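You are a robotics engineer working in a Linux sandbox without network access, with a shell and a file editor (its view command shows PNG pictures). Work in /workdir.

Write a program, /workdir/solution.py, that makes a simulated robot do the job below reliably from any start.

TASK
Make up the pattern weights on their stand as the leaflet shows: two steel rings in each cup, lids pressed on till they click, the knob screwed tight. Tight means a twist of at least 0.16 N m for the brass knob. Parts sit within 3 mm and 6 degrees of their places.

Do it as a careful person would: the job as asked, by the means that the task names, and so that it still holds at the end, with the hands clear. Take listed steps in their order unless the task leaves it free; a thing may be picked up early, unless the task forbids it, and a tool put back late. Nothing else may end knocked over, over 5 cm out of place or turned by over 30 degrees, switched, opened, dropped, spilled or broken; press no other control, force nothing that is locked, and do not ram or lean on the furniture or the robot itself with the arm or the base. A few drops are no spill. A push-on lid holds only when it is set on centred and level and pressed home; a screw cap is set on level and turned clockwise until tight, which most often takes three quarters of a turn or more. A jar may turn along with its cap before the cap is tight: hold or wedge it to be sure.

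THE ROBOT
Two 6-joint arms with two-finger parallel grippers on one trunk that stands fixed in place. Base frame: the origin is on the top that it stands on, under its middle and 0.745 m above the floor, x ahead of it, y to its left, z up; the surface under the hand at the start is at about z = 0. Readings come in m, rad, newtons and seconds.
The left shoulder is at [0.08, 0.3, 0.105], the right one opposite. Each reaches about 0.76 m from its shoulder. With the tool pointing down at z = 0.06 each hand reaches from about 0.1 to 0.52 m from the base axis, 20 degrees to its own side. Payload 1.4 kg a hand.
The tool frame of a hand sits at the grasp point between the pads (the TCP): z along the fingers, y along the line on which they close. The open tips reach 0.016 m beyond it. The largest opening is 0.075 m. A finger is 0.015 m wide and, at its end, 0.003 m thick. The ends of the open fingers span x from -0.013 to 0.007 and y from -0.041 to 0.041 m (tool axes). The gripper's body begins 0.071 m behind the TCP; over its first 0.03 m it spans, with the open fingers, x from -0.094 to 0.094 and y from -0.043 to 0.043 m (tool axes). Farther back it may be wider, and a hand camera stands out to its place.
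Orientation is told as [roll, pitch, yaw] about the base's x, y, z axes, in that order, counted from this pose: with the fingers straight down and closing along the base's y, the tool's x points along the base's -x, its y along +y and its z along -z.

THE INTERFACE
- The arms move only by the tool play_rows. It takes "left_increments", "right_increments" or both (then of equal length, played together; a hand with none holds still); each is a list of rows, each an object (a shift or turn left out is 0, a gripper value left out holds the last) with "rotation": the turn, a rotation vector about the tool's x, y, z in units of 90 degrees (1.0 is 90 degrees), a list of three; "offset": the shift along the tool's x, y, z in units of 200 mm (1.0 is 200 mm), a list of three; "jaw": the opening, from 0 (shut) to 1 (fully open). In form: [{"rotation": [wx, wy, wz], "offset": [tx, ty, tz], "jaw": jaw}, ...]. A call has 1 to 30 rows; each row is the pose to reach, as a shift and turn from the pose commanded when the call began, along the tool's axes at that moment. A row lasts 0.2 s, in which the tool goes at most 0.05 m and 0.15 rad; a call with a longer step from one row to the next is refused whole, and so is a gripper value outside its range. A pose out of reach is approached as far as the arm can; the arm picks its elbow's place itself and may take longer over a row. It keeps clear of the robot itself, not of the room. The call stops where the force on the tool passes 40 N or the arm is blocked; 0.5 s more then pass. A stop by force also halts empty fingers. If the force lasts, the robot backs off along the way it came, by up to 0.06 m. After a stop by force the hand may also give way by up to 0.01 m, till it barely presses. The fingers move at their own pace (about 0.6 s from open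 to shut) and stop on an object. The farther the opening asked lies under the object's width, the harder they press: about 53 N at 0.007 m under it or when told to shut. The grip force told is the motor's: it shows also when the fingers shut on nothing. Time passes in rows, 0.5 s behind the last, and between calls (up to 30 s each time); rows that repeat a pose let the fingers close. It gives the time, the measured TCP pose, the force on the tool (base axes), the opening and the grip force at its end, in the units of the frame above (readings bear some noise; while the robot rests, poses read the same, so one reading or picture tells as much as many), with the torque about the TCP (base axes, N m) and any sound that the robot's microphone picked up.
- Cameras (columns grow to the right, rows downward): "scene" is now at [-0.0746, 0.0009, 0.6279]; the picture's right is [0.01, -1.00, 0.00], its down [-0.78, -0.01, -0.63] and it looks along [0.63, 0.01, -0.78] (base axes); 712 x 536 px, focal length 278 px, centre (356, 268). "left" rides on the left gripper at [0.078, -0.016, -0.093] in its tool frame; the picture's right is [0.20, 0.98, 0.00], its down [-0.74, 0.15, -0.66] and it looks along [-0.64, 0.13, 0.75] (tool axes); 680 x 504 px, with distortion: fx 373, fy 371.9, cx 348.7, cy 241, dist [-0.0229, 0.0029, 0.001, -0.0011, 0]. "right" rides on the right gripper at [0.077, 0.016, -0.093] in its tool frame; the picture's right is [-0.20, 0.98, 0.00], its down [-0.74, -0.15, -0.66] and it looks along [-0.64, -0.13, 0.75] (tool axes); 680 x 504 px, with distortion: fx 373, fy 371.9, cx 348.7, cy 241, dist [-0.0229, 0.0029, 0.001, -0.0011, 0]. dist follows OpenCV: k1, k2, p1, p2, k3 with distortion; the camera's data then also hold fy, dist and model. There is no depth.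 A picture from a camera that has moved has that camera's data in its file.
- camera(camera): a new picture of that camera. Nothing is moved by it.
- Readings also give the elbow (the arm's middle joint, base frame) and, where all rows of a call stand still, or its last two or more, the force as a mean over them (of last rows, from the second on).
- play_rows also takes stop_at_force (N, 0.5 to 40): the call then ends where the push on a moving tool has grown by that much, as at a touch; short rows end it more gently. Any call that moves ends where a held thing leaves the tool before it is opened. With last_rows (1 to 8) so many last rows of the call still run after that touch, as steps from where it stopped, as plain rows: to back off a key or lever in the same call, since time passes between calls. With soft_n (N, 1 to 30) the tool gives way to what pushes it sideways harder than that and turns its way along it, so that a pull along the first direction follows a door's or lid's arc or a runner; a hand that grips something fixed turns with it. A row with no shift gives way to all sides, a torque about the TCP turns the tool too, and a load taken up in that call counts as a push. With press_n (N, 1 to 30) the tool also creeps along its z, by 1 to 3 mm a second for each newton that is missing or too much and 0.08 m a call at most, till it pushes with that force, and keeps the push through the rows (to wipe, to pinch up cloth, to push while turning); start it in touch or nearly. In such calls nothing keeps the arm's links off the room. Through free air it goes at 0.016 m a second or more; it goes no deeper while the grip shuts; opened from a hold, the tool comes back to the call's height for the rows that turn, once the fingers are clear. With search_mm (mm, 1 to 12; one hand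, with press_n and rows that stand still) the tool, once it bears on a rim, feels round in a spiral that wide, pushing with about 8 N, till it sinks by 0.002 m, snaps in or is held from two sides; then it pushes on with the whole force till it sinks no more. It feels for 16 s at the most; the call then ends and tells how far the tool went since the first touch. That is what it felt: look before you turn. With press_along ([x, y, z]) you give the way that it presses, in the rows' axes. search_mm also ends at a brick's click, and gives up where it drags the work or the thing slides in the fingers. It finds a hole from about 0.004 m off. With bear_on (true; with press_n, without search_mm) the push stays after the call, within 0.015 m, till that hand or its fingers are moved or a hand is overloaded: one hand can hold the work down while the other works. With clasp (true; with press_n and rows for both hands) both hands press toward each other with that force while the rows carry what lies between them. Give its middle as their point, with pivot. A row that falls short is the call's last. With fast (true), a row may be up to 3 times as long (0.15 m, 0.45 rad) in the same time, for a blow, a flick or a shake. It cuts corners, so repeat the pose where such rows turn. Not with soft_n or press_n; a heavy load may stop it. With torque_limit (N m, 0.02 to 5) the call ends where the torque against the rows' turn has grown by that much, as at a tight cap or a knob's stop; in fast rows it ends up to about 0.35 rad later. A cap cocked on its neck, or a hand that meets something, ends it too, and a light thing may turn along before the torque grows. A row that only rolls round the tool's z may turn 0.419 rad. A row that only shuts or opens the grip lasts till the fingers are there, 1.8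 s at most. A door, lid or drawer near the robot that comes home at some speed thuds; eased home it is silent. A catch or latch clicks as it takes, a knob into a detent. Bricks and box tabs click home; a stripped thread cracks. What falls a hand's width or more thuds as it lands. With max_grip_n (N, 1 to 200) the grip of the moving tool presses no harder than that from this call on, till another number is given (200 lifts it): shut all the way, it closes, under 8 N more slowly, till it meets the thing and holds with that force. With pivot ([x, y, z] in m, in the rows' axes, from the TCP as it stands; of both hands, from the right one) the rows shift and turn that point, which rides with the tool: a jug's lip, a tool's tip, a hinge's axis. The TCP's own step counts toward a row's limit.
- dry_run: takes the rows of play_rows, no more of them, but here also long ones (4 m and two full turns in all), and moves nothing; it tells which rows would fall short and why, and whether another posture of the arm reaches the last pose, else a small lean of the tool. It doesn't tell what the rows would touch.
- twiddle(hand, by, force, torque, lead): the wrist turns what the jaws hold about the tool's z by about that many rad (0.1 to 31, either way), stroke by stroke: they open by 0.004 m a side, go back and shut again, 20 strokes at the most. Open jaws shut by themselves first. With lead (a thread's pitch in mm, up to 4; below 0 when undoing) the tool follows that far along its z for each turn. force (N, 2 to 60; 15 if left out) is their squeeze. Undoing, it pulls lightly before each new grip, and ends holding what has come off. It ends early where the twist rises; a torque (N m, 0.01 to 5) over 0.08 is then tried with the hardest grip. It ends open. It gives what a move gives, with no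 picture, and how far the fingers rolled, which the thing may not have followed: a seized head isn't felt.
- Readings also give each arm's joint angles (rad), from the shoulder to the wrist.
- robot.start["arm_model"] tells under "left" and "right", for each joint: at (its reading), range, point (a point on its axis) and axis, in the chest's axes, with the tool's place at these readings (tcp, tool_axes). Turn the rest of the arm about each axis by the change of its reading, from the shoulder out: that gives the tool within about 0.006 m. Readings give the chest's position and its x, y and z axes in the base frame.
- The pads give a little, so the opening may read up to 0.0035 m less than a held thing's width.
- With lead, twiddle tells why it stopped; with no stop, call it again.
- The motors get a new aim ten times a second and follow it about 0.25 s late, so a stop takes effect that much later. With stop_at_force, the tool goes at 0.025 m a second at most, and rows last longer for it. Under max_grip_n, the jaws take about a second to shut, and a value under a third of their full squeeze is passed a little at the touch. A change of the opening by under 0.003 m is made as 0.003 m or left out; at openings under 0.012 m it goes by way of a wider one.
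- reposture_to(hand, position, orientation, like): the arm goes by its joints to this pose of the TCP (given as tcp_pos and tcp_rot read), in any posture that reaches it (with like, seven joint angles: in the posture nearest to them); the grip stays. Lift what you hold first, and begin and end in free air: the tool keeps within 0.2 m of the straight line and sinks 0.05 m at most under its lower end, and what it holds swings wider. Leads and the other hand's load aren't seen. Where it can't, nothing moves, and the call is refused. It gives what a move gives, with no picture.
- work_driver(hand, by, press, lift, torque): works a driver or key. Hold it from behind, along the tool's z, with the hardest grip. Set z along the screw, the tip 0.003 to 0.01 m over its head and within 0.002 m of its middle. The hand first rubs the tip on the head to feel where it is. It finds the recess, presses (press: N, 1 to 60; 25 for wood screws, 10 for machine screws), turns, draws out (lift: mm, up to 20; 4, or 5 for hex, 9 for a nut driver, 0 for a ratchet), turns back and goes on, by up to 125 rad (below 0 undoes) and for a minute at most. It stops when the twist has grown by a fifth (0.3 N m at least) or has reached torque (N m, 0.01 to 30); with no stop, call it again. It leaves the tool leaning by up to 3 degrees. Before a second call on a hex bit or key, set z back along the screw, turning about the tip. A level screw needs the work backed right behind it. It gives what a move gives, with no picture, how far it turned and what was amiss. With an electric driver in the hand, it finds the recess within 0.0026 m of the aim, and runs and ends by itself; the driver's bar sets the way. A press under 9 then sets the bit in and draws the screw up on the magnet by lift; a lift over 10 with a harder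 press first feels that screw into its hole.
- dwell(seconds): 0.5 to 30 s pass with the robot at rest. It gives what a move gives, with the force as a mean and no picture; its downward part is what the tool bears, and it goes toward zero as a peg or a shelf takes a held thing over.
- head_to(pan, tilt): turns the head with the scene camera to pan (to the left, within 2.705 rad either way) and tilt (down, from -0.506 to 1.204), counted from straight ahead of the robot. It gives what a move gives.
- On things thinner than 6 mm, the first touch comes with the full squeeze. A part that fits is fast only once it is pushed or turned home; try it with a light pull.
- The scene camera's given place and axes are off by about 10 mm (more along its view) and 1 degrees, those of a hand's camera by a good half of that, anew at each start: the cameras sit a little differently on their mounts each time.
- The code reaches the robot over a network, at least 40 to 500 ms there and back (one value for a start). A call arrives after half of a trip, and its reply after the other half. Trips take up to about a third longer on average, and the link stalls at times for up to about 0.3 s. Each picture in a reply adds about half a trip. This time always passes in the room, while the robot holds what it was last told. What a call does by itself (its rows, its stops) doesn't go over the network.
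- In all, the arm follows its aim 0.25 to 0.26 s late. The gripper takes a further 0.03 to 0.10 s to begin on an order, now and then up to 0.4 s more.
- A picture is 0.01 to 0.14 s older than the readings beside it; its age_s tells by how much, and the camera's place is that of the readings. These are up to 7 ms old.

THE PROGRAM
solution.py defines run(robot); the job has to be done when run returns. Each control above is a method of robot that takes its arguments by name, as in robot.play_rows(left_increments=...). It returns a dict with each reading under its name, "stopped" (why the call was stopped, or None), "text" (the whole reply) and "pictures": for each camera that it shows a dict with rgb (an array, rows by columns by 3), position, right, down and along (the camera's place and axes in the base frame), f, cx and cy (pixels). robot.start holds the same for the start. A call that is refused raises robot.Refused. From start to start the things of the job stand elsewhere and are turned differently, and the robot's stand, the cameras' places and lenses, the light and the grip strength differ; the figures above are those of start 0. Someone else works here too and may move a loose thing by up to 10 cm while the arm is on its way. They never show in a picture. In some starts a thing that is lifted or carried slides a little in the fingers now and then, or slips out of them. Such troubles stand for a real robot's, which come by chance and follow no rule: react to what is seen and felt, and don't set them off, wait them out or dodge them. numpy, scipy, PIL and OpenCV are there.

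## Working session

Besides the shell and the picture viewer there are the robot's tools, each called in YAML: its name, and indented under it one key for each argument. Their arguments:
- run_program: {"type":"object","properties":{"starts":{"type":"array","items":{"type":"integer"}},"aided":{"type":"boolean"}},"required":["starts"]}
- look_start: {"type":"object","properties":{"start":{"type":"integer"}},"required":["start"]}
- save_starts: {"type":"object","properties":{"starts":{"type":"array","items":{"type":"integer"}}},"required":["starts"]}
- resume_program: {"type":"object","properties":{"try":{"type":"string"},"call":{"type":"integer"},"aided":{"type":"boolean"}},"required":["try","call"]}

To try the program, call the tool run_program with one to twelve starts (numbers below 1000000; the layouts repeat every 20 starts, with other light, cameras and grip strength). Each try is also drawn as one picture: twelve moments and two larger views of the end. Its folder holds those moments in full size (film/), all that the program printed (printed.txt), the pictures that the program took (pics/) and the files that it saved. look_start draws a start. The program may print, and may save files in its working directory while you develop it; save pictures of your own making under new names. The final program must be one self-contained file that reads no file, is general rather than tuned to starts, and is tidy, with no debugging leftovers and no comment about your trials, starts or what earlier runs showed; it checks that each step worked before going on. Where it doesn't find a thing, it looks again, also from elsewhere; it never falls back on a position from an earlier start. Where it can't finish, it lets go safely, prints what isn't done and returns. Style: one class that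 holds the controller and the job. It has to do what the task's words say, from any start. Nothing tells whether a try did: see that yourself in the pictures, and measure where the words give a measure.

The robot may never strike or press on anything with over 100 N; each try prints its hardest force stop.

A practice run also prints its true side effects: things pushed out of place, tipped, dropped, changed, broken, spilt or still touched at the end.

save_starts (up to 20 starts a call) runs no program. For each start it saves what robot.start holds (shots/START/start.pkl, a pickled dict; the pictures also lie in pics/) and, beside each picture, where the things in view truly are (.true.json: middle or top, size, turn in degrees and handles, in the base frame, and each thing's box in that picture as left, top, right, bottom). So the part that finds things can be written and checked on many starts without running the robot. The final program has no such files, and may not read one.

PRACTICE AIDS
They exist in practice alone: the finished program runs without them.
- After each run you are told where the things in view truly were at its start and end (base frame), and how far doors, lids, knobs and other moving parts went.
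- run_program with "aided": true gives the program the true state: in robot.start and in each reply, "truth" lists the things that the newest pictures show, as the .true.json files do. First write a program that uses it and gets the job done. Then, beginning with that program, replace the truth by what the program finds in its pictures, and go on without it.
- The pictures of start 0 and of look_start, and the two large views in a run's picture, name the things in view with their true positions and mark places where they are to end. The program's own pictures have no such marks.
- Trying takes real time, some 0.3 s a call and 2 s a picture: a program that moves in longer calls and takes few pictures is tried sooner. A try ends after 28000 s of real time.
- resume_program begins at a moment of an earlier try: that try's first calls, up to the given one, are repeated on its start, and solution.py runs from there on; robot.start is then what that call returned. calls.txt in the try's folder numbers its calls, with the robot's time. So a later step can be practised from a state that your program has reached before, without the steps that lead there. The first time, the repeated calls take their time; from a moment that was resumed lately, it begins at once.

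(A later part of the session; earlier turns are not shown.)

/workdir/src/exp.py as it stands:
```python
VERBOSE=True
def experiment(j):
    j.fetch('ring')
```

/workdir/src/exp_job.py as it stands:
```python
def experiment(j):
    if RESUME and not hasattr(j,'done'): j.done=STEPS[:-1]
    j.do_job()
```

View /workdir/my/t.png

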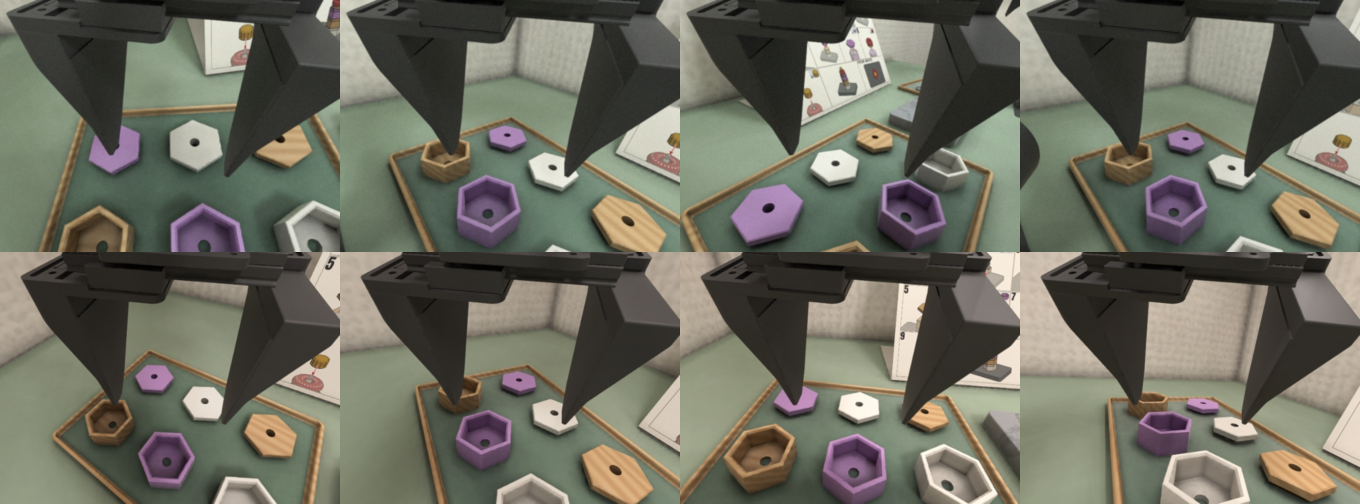

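```bash
cd /workdir && cp src/exp_job.py src/exp.py && wc -l src/*.py && cat build.sh && cat src/a.py
```

```text
  540 src/a.py
  442 src/b.py
  646 src/c.py
  104 src/dev.py
    3 src/exp.py
    3 src/exp_job.py
    4 src/z.py
 1742 total
#!/bin/bash
# dev build: ./build.sh ; resumed: ./build.sh resume RUN CALL ; final build: ./build.sh final
cd /workdir
if [ "$1" = final ]; then cat src/a.py src/b.py src/c.py src/z.py > solution.py
else cat src/a.py src/b.py src/c.py src/dev.py src/exp.py > solution.py; fi
if [ "$1" = resume ]; then echo "RESUME=($3,'$(base64 -w0 runs/$2*/ck_$3.pkl)')" >> solution.py; fi
python3 -c "import ast;ast.parse(open('/workdir/solution.py').read())"
"""Make up the pattern weights on their stand.

The hand cameras calibrate both arms on the things of the job. Each part is then found by its
colour and outline, taken level with the fingers leaning forward, and threaded onto the rod.
Poses are 4 x 4 matrices; lengths are in metres and angles in radians unless noted.
"""
from functools import partial
from itertools import product
from types import SimpleNamespace

import cv2
import numpy as np
from scipy.spatial.transform import Rotation

MM = 0.001
UP = np.array([0.0, 0.0, 1.0])
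SIXTH = np.pi / 3
FINGERS_DOWN = np.diag([-1.0, 1.0, -1.0])
MAP_STEP = 0.002

TRAY_FLOOR, BASE_TOP, ROD_TOP = 0.005, 0.0235, 0.165
CUP_HEIGHT, CUP_DEPTH = 0.027, 0.0232
FULL_OPENING = 0.075
FINGERTIP = np.array([6.4, 0.0, 16.5]) * MM          # the lowest corner of the leaning pads
JOINTS = [0, 1, 3, 4, 5, 6]
RAISED = np.array([-0.27, 1.68, 1.13, 1.57, 0.0])   # joints 2 to 6 with the hand high and near
TRAIL = np.array([5, 9, 12, 12, 9, 7]) * 1e-3        # how far friction keeps a joint behind
STIFFNESS = np.array([80, 80, 80, 10, 10, 10])       # of the joints, in N m per radian
# An arm's errors: joint offsets, a shift of the whole, the camera's seat and the joints' play.
OFFSETS, SHIFT, SEAT, PLAY = slice(0, 6), slice(6, 9), slice(9, 15), slice(15, 21)
USUAL_ERRORS = np.r_[np.zeros(15), 0.002, 0.0004, 0.0002, 0.0004, 0.0008, 0.0004]
ERROR_SPREAD = np.r_[[0.01] * 3, [0.06] * 3, [0.015] * 3, [0.005] * 3, [0.007] * 3, 0.001, [0.0004] * 5]
VIEW_SPREAD = np.array([0.0002] * 3 + [0.001] * 3)
ROOT_PLATE = 0.053                                   # behind the TCP; the rod's top has to stay off it
MAP_CERTAINTY = np.diag(np.array([0.0015, 0.0015, 0.001]) ** -2)
PUSHES = (19, 22, 25, 28)                            # on a lid, in newtons
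GAP = 0.007                                          # between an open finger and the part
HOVER = 0.012                                        # of a part over the rod while it is aimed
FIRM_GRIP = 45                                       # in newtons
KNOB_PINCH = 0.1605                                  # height of the fingertips that turn the knob
FREE_RUN = 10 * np.pi                                # of the knob, to just short of the pincushion
KNOB_GRIP = 56                                       # in newtons; it slips before the thread is harmed
TIGHT = 0.38                                         # in N m: the twist asked for and the stack's drag
LEAD = 0.055                                         # turn of the cups, which the knob drags back
# Balls (tool frame: x, y, z, radius) around the fingers, the body's plate and the camera.
HAND_BALLS = np.array([[0, 0, 5, 42], [-20, 0, -40, 55], [-44, 0, -85, 75], [85, 0, -102, 32]]) * MM
BODY_BALLS = np.array([[85, 0, -102, 19], [-80, 35, -80, 22], [-80, -35, -80, 22]]) * MM
FINGER_BALLS = np.array([[0, 1, 11, 6], [-4, 2, -2, 8], [-18, 2, -8, 8], [-3, 7, -24, 10], [-32, 5, -26, 10]]) * MM


# ---------------------------------------------------------------- geometry

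def pose(position=(0, 0, 0), turn=(0, 0, 0)):
    result = np.eye(4)
    result[:3, :3] = cv2.Rodrigues(np.array(turn, float))[0]
    result[:3, 3] = position
    return result


def upright(position, yaw=0.0):
    return pose(position, yaw * UP)


def apply(frame, points):
    return np.asarray(points) @ frame[:3, :3].T + frame[:3, 3]


def twist(step, pivot):
    """The motion that turns by step[3:] about the pivot and shifts by step[:3]."""
    return pose(pivot + step[:3], step[3:]) @ pose(-pivot)


def twist_basis(pivot):
    """Maps a small twist about the pivot to the same twist about the origin."""
    basis = np.eye(6)
    basis[:3, 3:] = np.cross(pivot, np.eye(3)).T
    return basis


def turn_between(start, end):
    return Rotation.from_matrix(end[:3, :3] @ start[:3, :3].T).as_rotvec()


def yaw_of(frame):
    return np.arctan2(frame[1, 0], frame[0, 0])


def tilt_of(frame):
    return np.arccos(min(frame[2, 2], 1.0))


def wrap(angle, period=2 * np.pi):
    return (angle + period / 2) % period - period / 2


def toward(heading):
    return np.array([np.cos(heading), np.sin(heading), 0.0])


def hand_pose(position, pitch, heading, roll=0.0):
    """Tool pose with the fingers leaning by pitch from the vertical toward the heading."""
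    result = pose(position)
    result[:3, :3] = Rotation.from_euler('xyz', [roll, -pitch, heading]).as_matrix() @ FINGERS_DOWN
    return result


def axes_pose(position, axes):
    result = pose(position)
    result[:3, :3] = Rotation.from_matrix(np.transpose(axes)).as_matrix()
    return result


# ---------------------------------------------------------------- shapes (given in mm)

def loop(radius, height, sides=48):
    """Corners of a regular polygon with the given inner radius and a flat facing along x."""
    angles = (np.arange(sides) + 0.5) * 2 * np.pi / sides
    corner = radius / np.cos(np.pi / sides)
    return MM * np.c_[corner * np.cos(angles), corner * np.sin(angles), np.full(sides, height)]


def lathe(profile, sides=48):
    return np.vstack([loop(radius, height, sides) for radius, height in profile])


def slab(inset, height):
    """Outline of the stand's base, a rectangle with round corners."""
    corner = loop(CORNER - inset, height, 24)
    return corner + np.sign(corner) * [95 - CORNER, 64.7 - CORNER, 0] * MM


def shape(solids=(), creases=(), rims=(), lines=()):
    """Convex solids give silhouettes; creases show on the near side, rims from above."""
    return SimpleNamespace(solids=solids, creases=creases, rims=rims, lines=lines)


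def stand_shape(covered_to):
    rod = lathe([(4.95, min(covered_to / MM, 150)), (4.95, 151), (4, 153)], 24)
    stud = lathe([(3, 153), (3, 164), (2, 165)], 24)
    base = np.vstack([slab(0, 0), slab(0, 21.8)])
    return shape([base, rod, stud], [slab(0.3, 21.7)])


def finger_shape(opening, mirror):
    return shape(lines=[(np.array(edge) * MM + [0, side * opening / 2, 0]) * [1, mirror, 1]
                        for side, *edge in FINGER_EDGES])


CORNER = 10
RING = shape([lathe([(22.3, 0.3), (22.3, 6.8), (21.95, 7.55)])], [loop(21.95, 7.55)], [loop(6, 8)])
CUP = shape([lathe([(27.6, 0), (28, 0.7), (28, 26.4)], 6)], [loop(28, 26.4, 6)], [loop(24.3, 27.05, 6)])
LID = shape([lathe([(28, 5.6), (28, 12.05)], 6)], [loop(28, 12.05, 6)], [loop(5.3, 13.1)])
CUSHION = shape([lathe([(25.3, 0), (27.9, 13.5), (27.3, 17.5), (25.2, 21), (22, 23.5), (18, 24.5)])])
KNOB = shape([lathe([(13.6, 0), (13.6, 16), (12.3, 18.3), (7, 19.6)])])


def part_kind(model, hue, side, width, height, pinch, sinks=0.0, hexagonal=False):
    """A part is held with the fingertips pinch above its underside, and sinks into the one below."""
    return SimpleNamespace(shape=model, hue=hue, side=side, width=width * MM, height=height * MM,
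                           pinch=pinch * MM, sinks=sinks * MM, hexagonal=hexagonal,
                           radius=width * MM * (0.58 if hexagonal else 0.5))


COLOURS = {'white': 'grey', 'wooden': 'wood', 'purple': 'purple'}
KINDS = {
    **{f'{colour} cup': part_kind(CUP, hue, 'left', 56, 27, 16, hexagonal=True)
       for colour, hue in COLOURS.items()},
    **{f'{colour} lid': part_kind(LID, hue, 'left', 56, 14, 7, 5.5, hexagonal=True)
       for colour, hue in COLOURS.items()},
    'ring': part_kind(RING, 'grey', 'right', 45, 8, 0),
    'pincushion': part_kind(CUSHION, 'red', 'right', 56, 25, 10),
    'knob': part_kind(KNOB, 'brass', 'right', 28, 20, 5),
}

STEPS = [step for colour in COLOURS for step in (f'{colour} cup', 'ring', 'ring', f'{colour} lid')]
STEPS += ['pincushion', 'knob']

FINGER_EDGES = [(1, (6.46, 23.81, -50.38), (6.41, 3.97, -2.48)),
                (1, (6.27, 6.78, -6.03), (6.19, 3.53, 12.88)),
                (1, (-49.17, 2.3, -33.02), (-2.72, -0.46, 19.61)),
                (-1, (-47.03, -1.99, -30.39), (-10.75, 0.28, 10.33)),
                (-1, (-2.36, 0.05, 16.37), (1.53, -0.07, 16.59)),
                (-1, (6.65, -21.73, -45.78), (6.35, -4.5, -3.95)),
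                (-1, (6.38, -6.74, -7.59), (6.32, -2.92, 14.05))]
FINGER_SOLIDS = [MM * np.array(corners) for corners in (
    [(6.4, 0, 16.6), (-6, 0, 16.6), (6.4, 3, 16.6), (6.4, 7.8, -11.6), (-31, 0, -11.6),
     (6.4, 0, -11.6)],
    [(6.4, 7.8, -11.6), (-31, 0, -11.6), (6.4, 0, -11.6), (6.4, 26, -54), (-50, 0, -33),
     (-62, 0, -66), (6.4, 0, -66), (6.4, 27, -66)])]

# Edges are sought in brightness and, with more weight, in two colour differences.
CONTRAST = np.float32([[0.5, 0.5, 0.5], [0.9, -1.8, 0.9], [0.9, 0, -0.9]]).T
NO_FIT = SimpleNamespace(place=np.eye(4), quality=0.0, count=0, matches=[])

# Hues as (R + B - 2 G, R - B) of the logarithms, counted from the green of the table.
HUES = {'green': (-0.03, -0.03), 'grey': (0.2, 0.0), 'wood': (0.115, 0.465),
        'purple': (0.76, -0.09), 'red': (0.89, 0.68), 'brass': (-0.31, 0.77)}


# ---------------------------------------------------------------- pictures

def make_view(picture):
    """Frees a picture of distortion and prepares it for the search of edges and colours."""
    focal = np.array([picture['f'], picture.get('fy', picture['f'])])
    centre = np.array([picture['cx'], picture['cy']])
    lens = np.array([[focal[0], 0, centre[0]], [0, focal[1], centre[1]], [0, 0, 1]])
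    image = picture['rgb'].astype(np.float32)
    grid = cv2.initUndistortRectifyMap(lens, np.array(picture.get('dist', [0] * 5), float), None,
                                       lens, image.shape[1::-1], cv2.CV_32FC1)
    image = cv2.remap(image, *grid, cv2.INTER_CUBIC, borderMode=cv2.BORDER_REPLICATE)
    image = cv2.GaussianBlur(np.clip(image, 0, 255), (0, 0), 0.7)
    camera = axes_pose(picture['position'], [picture[k] for k in ('right', 'down', 'along')])
    return SimpleNamespace(image=image, contrast=image @ CONTRAST, focal=focal, centre=centre,
                           camera=camera, slopes=None, hidden=np.zeros(image.shape[:2], bool))


def project(view, points):
    local = apply(np.linalg.inv(view.camera), points)
    return local[..., :2] / np.maximum(local[..., 2:], 0.005) * view.focal + view.centre


def in_sight(view, pixels, margin=3):
    height, width = view.hidden.shape
    column, row = np.moveaxis(pixels.round().astype(int), -1, 0)
    inside = (column >= margin) & (column < width - margin) & (row >= margin) & (row < height - margin)
    return inside & ~view.hidden[row.clip(0, height - 1), column.clip(0, width - 1)]


def cover(view, solids, margin=2):
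    """The pixels that the convex solids cover, with a margin."""
    mask = np.zeros(view.hidden.shape, np.uint8)
    for solid in solids:
        cv2.fillConvexPoly(mask, cv2.convexHull(project(view, solid).round().astype(np.int32)), 1)
    return cv2.dilate(mask, np.ones((2 * margin + 1,) * 2)) > 0


def without(view, mask):
    """The same view, but no edge is sought under the mask."""
    return SimpleNamespace(**{**vars(view), 'hidden': view.hidden | mask, 'slopes': None})


def sample(image, pixels):
    pixels = pixels.astype(np.float32)
    return cv2.remap(image, pixels[..., 0], pixels[..., 1], cv2.INTER_LINEAR,
                     borderMode=cv2.BORDER_REPLICATE)


def outline(view, model, place, spacing=4.0):
    """Points on the visible edges of a shape (in its own frame), their pixels and normals."""
    eye = apply(np.linalg.inv(place), view.camera[:3, 3])
    edges = [np.array(line)[None] for line in model.lines]
    for solid in model.solids:
        order = cv2.convexHull(project(view, apply(place, solid)).astype(np.float32), returnPoints=False)
        edges.append(np.stack([solid[order[:, 0]], solid[np.roll(order[:, 0], -1)]], 1))
    for whole, loops in ((False, model.creases), (True, model.rims)):
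        for corners in loops:
            if eye[2] > corners[0, 2]:
                sides = np.stack([corners, np.roll(corners, -1, 0)], 1)
                outward = np.cross(sides[:, 1] - sides[:, 0], UP)
                edges.append(sides[whole | (np.sum(outward * (eye - corners), 1) > 0)])
    if not edges:
        return np.zeros((0, 3)), np.zeros((0, 2)), np.zeros((0, 2))
    edges = np.concatenate(edges)
    ends = project(view, apply(place, edges))
    runs = ends[:, 1] - ends[:, 0]
    lengths = np.linalg.norm(runs, axis=1).clip(1e-6, 1500)
    reach = np.cumsum(lengths)
    marks = np.arange(spacing / 2, reach[-1], spacing)
    index = np.searchsorted(reach, marks)
    share = 1 - (reach[index] - marks) / lengths[index]
    points = edges[index, 0] + (edges[index, 1] - edges[index, 0]) * share[:, None]
    pixels = project(view, apply(place, points))
    normals = runs[index, ::-1] * [-1, 1] / lengths[index, None]
    seen = in_sight(view, pixels)
    return points[seen], pixels[seen], normals[seen]


def match_edges(view, model, place, span):
    """Pairs each outline point with the best edge within span pixels along its normal."""
    points, pixels, normals = outline(view, model, place)
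    if len(points) == 0:
        return None
    steps = np.arange(-span - 1.5, span + 1.6, 0.5)
    colours = sample(view.contrast, pixels[:, None] + normals[:, None] * steps[:, None])
    slope = np.linalg.norm(colours[:, 4:] - colours[:, :-4], axis=2)
    steps = steps[2:-2]
    is_peak = (slope[:, 1:-1] >= slope[:, :-2]) & (slope[:, 1:-1] >= slope[:, 2:])
    merit = is_peak * np.minimum(slope[:, 1:-1], 45) * np.exp(-0.5 * (steps[1:-1] / (0.8 * span)) ** 2)
    best, rows = merit.argmax(1) + 1, np.arange(len(points))
    before, peak, after = (slope[rows, best + k] for k in (-1, 0, 1))
    offset = steps[best] + 0.25 * np.clip((before - after) / np.minimum(before - 2 * peak + after, -1e-6), -2, 2)
    weights = np.clip((peak - 5) / 12, 0, 1) * (merit.max(1) > 0)
    return SimpleNamespace(view=view, points=points, pixels=pixels + normals * offset[:, None],
                           normals=normals, weights=weights)


def edge_errors(match, place):
    """Pixel errors of a match and their derivatives by a twist of the shape about the origin."""
    view, points = match.view, apply(place, match.points)
    local = apply(np.linalg.inv(view.camera), points)
    depth = np.maximum(local[:, 2:], 0.005)
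    errors = np.sum((match.pixels - project(view, points)) * match.normals, 1)
    across = match.normals * view.focal / depth
    slope = np.c_[across, -np.sum(across * local[:, :2] / depth, 1)] @ view.camera[:3, :3].T
    return errors, np.c_[slope, np.cross(points, slope)]


def refine(views, model, guess, spread, spans=(6, 4, 3, 2, 2), pivot=None, start=None):
    """Fits a shape to the edges in the views, given a guess with its spread along its own axes.

    The result holds the place, the share of the outline that lies on edges, and the matches.
    """
    pivot = guess[:3, 3] if pivot is None else pivot
    place, scaled = guess if start is None else start, np.kron(np.eye(2), guess[:3, :3]) * spread
    for span in spans:
        matches = [m for m in (match_edges(view, model, place, span) for view in views) if m]
        if not matches:
            return NO_FIT
        trust = np.concatenate([m.weights for m in matches])
        errors, slopes = map(np.concatenate, zip(*(edge_errors(m, place) for m in matches)))
        moved = apply(place @ np.linalg.inv(guess), pivot)
        so_far = np.linalg.solve(scaled, np.r_[moved - pivot, turn_between(guess, place)])
        slopes, step = slopes @ twist_basis(moved) @ scaled, np.zeros(6)
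        for scale in np.geomspace(0.7 * span, max(0.7, 0.2 * span), 5):
            weights = trust / (1 + ((errors - slopes @ step) / scale) ** 2) ** 2
            certainty = slopes.T @ (slopes * weights[:, None]) + np.eye(6)
            step = np.linalg.solve(certainty, slopes.T @ (weights * errors) - so_far)
        place = twist(scaled @ step, moved) @ place
    on_edge = (np.abs(errors - slopes @ step) < 1.0) & (trust > 0.3)
    for match in matches:
        match.weights, weights = np.split(weights, [len(match.weights)])
    return SimpleNamespace(place=place, quality=on_edge.mean(), count=len(errors), matches=matches,
                           certainty=certainty / np.outer(spread, spread))


def shift_grid(*axes):
    """All sums of steps along the axes, each given as (direction, reach, step)."""
    shifts = np.zeros((1, 3))
    for direction, reach, step in axes:
        steps = np.arange(-round(reach / step), round(reach / step) + 1) * step
        shifts = (shifts[:, None] + np.outer(steps, direction)).reshape(-1, 3)
    return shifts


def search(view, model, places, shifts):
    """For each place, the shifted one that best lays the shape on edges; the best ones first."""
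    if view.slopes is None:
        smooth = cv2.GaussianBlur(view.contrast, (0, 0), 1.5)
        along_x, along_y = cv2.Sobel(smooth, -1, 1, 0) / 8, cv2.Sobel(smooth, -1, 0, 1) / 8
        strengths = np.array([np.linalg.norm(along_x * np.cos(a) + along_y * np.sin(a), axis=2)
                              for a in np.arange(8) * np.pi / 8], np.float32)
        excess = (strengths - np.roll(strengths, 4, 0)).clip(-3, None)
        view.slopes = np.pad(excess / (np.abs(excess) + 5) * ~view.hidden, ((0, 0), (1, 1), (1, 1)))
    found, to_camera = [], np.linalg.inv(view.camera)
    moves = np.float32(shifts @ view.camera[:3, :3])[:, None]
    for place in places:
        points, _, normals = outline(view, model, place, 6.0)
        if len(points) < 10:
            continue
        directions = np.round(np.arctan2(normals[:, 1], normals[:, 0]) / (np.pi / 8)).astype(int) % 8
        local = np.float32(apply(to_camera @ place, points)) + moves
        column, row = ((local[..., k] / np.maximum(local[..., 2], 0.005) * view.focal[k] + view.centre[k] + 1.5)
                       .clip(0, view.slopes.shape[2 - k] - 1).astype(int) for k in (0, 1))
        votes = view.slopes[directions, row, column].mean(1)
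        found.append((votes.max(), pose(shifts[votes.argmax()]) @ place))
    return [place for _, place in sorted(found, key=lambda entry: -entry[0])]


def best_fit(view, model, guess, starts, spread, spans=(4, 3, 2, 2), pivot=None):
    """The fit from several starts that has the most support."""
    fits = [refine([view], model, start if guess is None else guess, spread, spans, pivot, start)
            for start in starts]
    return max(fits, key=support, default=NO_FIT)


def support(fit):
    return fit.count * (fit.quality - 0.55)


def shows_rims(view, model, place):
    """Tells whether the holes and inner rims of a shape lie on edges, as far as they are in view."""
    match = match_edges(view, shape(rims=model.rims), place, 2) if model.rims else None
    return match is None or np.mean((np.abs(edge_errors(match, place)[0]) < 1.3) & (match.weights > 0.3)) > 0.55


def sighted(view, point):
    """A point from one view with its certainty: high across the line of sight, low along it."""
    ray = point - view.camera[:3, 3]
    along = np.outer(ray, ray) / (ray @ ray)
    return point, (np.eye(3) - along) / 0.0005 ** 2 + along / 0.006 ** 2


def blend(*estimates):
    """The likeliest point, given estimates of it as (point, certainty)."""
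    return np.linalg.solve(sum(certainty for _, certainty in estimates),
                           sum(certainty @ point for point, certainty in estimates))


def seen_share(view, model, place):
    return in_sight(view, project(view, apply(place, model.solids[0]))).mean()


def hue_of(colours):
    red, green, blue = np.moveaxis(np.log(colours + 8), -1, 0)
    return np.stack([red + blue - 2 * green, red - blue], -1)


def table_map(view, height):
    """The view laid out on a level plane: its grid, the hue there, and where it was seen."""
    grid = np.stack(np.meshgrid(np.arange(0.05, 0.66, MAP_STEP), np.arange(-0.68, 0.68, MAP_STEP),
                                [height], indexing='ij'), -1)[:, :, 0]
    pixels = project(view, grid)
    sight = grid - view.camera[:3, 3]
    steep = -sight[..., 2] > 0.3 * np.linalg.norm(sight, axis=2)
    return grid, hue_of(sample(view.image, pixels.clip(-9, 2000))), in_sight(view, pixels) & steep


def table_green(view):
    """The hue of the table, which is the greenest wide area in view."""
    _, hues, seen = table_map(view, 0.0)
    hues = hues[seen]
    return np.median(hues[hues[:, 0] < np.percentile(hues[:, 0], 60)], 0)


def hue_names(hues, green):
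    distances = np.linalg.norm((hues - green)[..., None, :] - np.array(list(HUES.values())), axis=-1)
    return np.array(list(HUES))[distances.argmin(-1)]


def green_around(view, green, kind, place):
    """The share of green beside a part, which tells it from a drawing on the leaflet."""
    pixels = project(view, apply(place, loop(kind.radius / MM + 9, 0)))[None]
    seen = in_sight(view, pixels)
    return np.sum(seen & (hue_names(hue_of(sample(view.image, pixels)), green) == 'green')) / max(seen.sum(), 1)


def disc(radius, size):
    return cv2.circle(np.zeros((size, size), np.float32), (size // 2,) * 2, round(radius / MAP_STEP), 1, -1)


def share_under(pattern, mask, seen):
    """The share of a pattern that the mask fills, for each place of the pattern on the map."""
    counted, found = (cv2.filter2D(np.float32(layer), -1, np.float32(pattern / pattern.sum()))
                      for layer in (seen, mask & seen))
    return found / np.maximum(counted, 0.6)


def colour_spots(view, green):
    """Round patches that may be parts, as (hue, place, score), the likeliest first."""
    grid, hues, seen = table_map(view, 0.016)
    names, spots = hue_names(hues, green), []
    for hue, radius in {kind.hue: kind.width / 2 for kind in KINDS.values()}.items():
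        around = disc(radius + 0.018, 51) - disc(radius + 0.008, 51)
        score = (share_under(disc(radius, 51), names == hue, seen)
                 - 0.6 * share_under(around, names == hue, seen)
                 - 0.4 * share_under(around, names != 'green', seen))
        score = cv2.GaussianBlur(score, (0, 0), 1.5)
        is_top = (score > 0.3) & (score == cv2.dilate(score, disc(0.03, 31).astype(np.uint8)))
        spots += [(hue, point, value) for point, value in zip(grid[is_top], score[is_top])]
    return sorted(spots, key=lambda spot: -spot[2])


def stand_spot(view, green):
    """Rough place of the stand, from the grey rectangle of its base, with a score up to 1."""
    grid, hues, seen = (layer[::2, ::2] for layer in table_map(view, 0.016))
    grey, best = hue_names(hues, green) == 'grey', (-1.0, None)
    across = 2 * MAP_STEP * np.stack(np.mgrid[-35:36, -35:36], -1)
    for yaw in np.arange(0, np.pi, 0.04):
        beyond = (np.abs(across @ upright(UP, yaw)[:2, :2]) - [0.095, 0.065]).max(2)
        score = (share_under((beyond < 0) & (beyond > -0.02), grey, seen)
                 - share_under((beyond > 0.004) & (beyond < 0.016), grey, seen))
        if score.max() > best[0]:
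            best = score.max(), upright(grid.reshape(-1, 3)[score.argmax()] * [1, 1, 0], yaw)
    return best


# ---------------------------------------------------------------- kinematics

def chain(arm, joints):
    """The tool pose at these joint angles and each joint's twist about the origin."""
    frame, points, axes = np.eye(4), [], []
    for point, axis, change in zip(arm.points, arm.axes, joints - arm.zero):
        points.append(apply(frame, point))
        axes.append(frame[:3, :3] @ axis)
        joint = pose(turn=axis * change)
        joint[:3, 3] = point - joint[:3, :3] @ point
        frame = frame @ joint
    return frame @ arm.tool, np.c_[np.cross(points, axes), axes].T


def tool_pose(arm, joints):
    """Where the tool truly is when the joints read these angles."""
    return pose(arm.errors[SHIFT]) @ chain(arm, joints + arm.errors[OFFSETS])[0]


def camera_pose(arm, joints, trailing):
    """Where the hand camera truly is, and how its pose changes with the arm's errors."""
    tool, screws = chain(arm, joints + arm.errors[OFFSETS] - arm.errors[PLAY] * trailing)
    tool = pose(arm.errors[SHIFT]) @ tool
    camera = tool @ twist(arm.errors[SEAT], arm.mount[:3, 3]) @ arm.mount
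    mount = twist_basis(camera[:3, 3]) @ np.kron(np.eye(2), tool[:3, :3])
    return camera, np.c_[screws, np.eye(6, 3), mount, -screws * trailing]


def tip_slopes(arm, joints):
    """How the fingertips shift with each joint."""
    tool, screws = chain(arm, joints)
    return (twist_basis(-apply(tool, FINGERTIP)) @ screws)[:3]


def joint_step(arm, joints, target):
    """A step of the joints toward a pose of the bare chain, and the size of the miss before it."""
    tool, screws = chain(arm, joints)
    miss = np.r_[target[:3, 3] - tool[:3, 3], 0.2 * turn_between(tool, target)]
    slopes = twist_basis(-tool[:3, 3]) @ screws * [[1], [1], [1], [0.2], [0.2], [0.2]]
    return np.linalg.solve(slopes.T @ slopes + 1e-5 * np.eye(6), slopes.T @ miss), np.linalg.norm(miss)


def solve_joints(arm, target, near=None, margin=0.06):
    """Joint readings that bring the tool truly to the target, or None if it is out of reach."""
    target = pose(-arm.errors[SHIFT]) @ target
    joints = np.r_[bearing(arm, target[:3, 3]), RAISED] if near is None else near + arm.errors[OFFSETS]
    for _ in range(30):
        step, miss = joint_step(arm, joints, target)
        if miss < 2e-5:
            joints = joints - arm.errors[OFFSETS]
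            free = np.minimum(joints - arm.limits[:, 0], arm.limits[:, 1] - joints)
            return joints if free.min() > margin and joints[2] > 0.4 else None
        joints = joints + step * min(1, 0.4 / np.abs(step).max())
    return None


def bearing(arm, point):
    return np.arctan2(point[1] - arm.points[0][1], point[0] - arm.points[0][0])


def flat_distance(one, other):
    return np.linalg.norm((np.asarray(one) - other)[..., :2], axis=-1)
```

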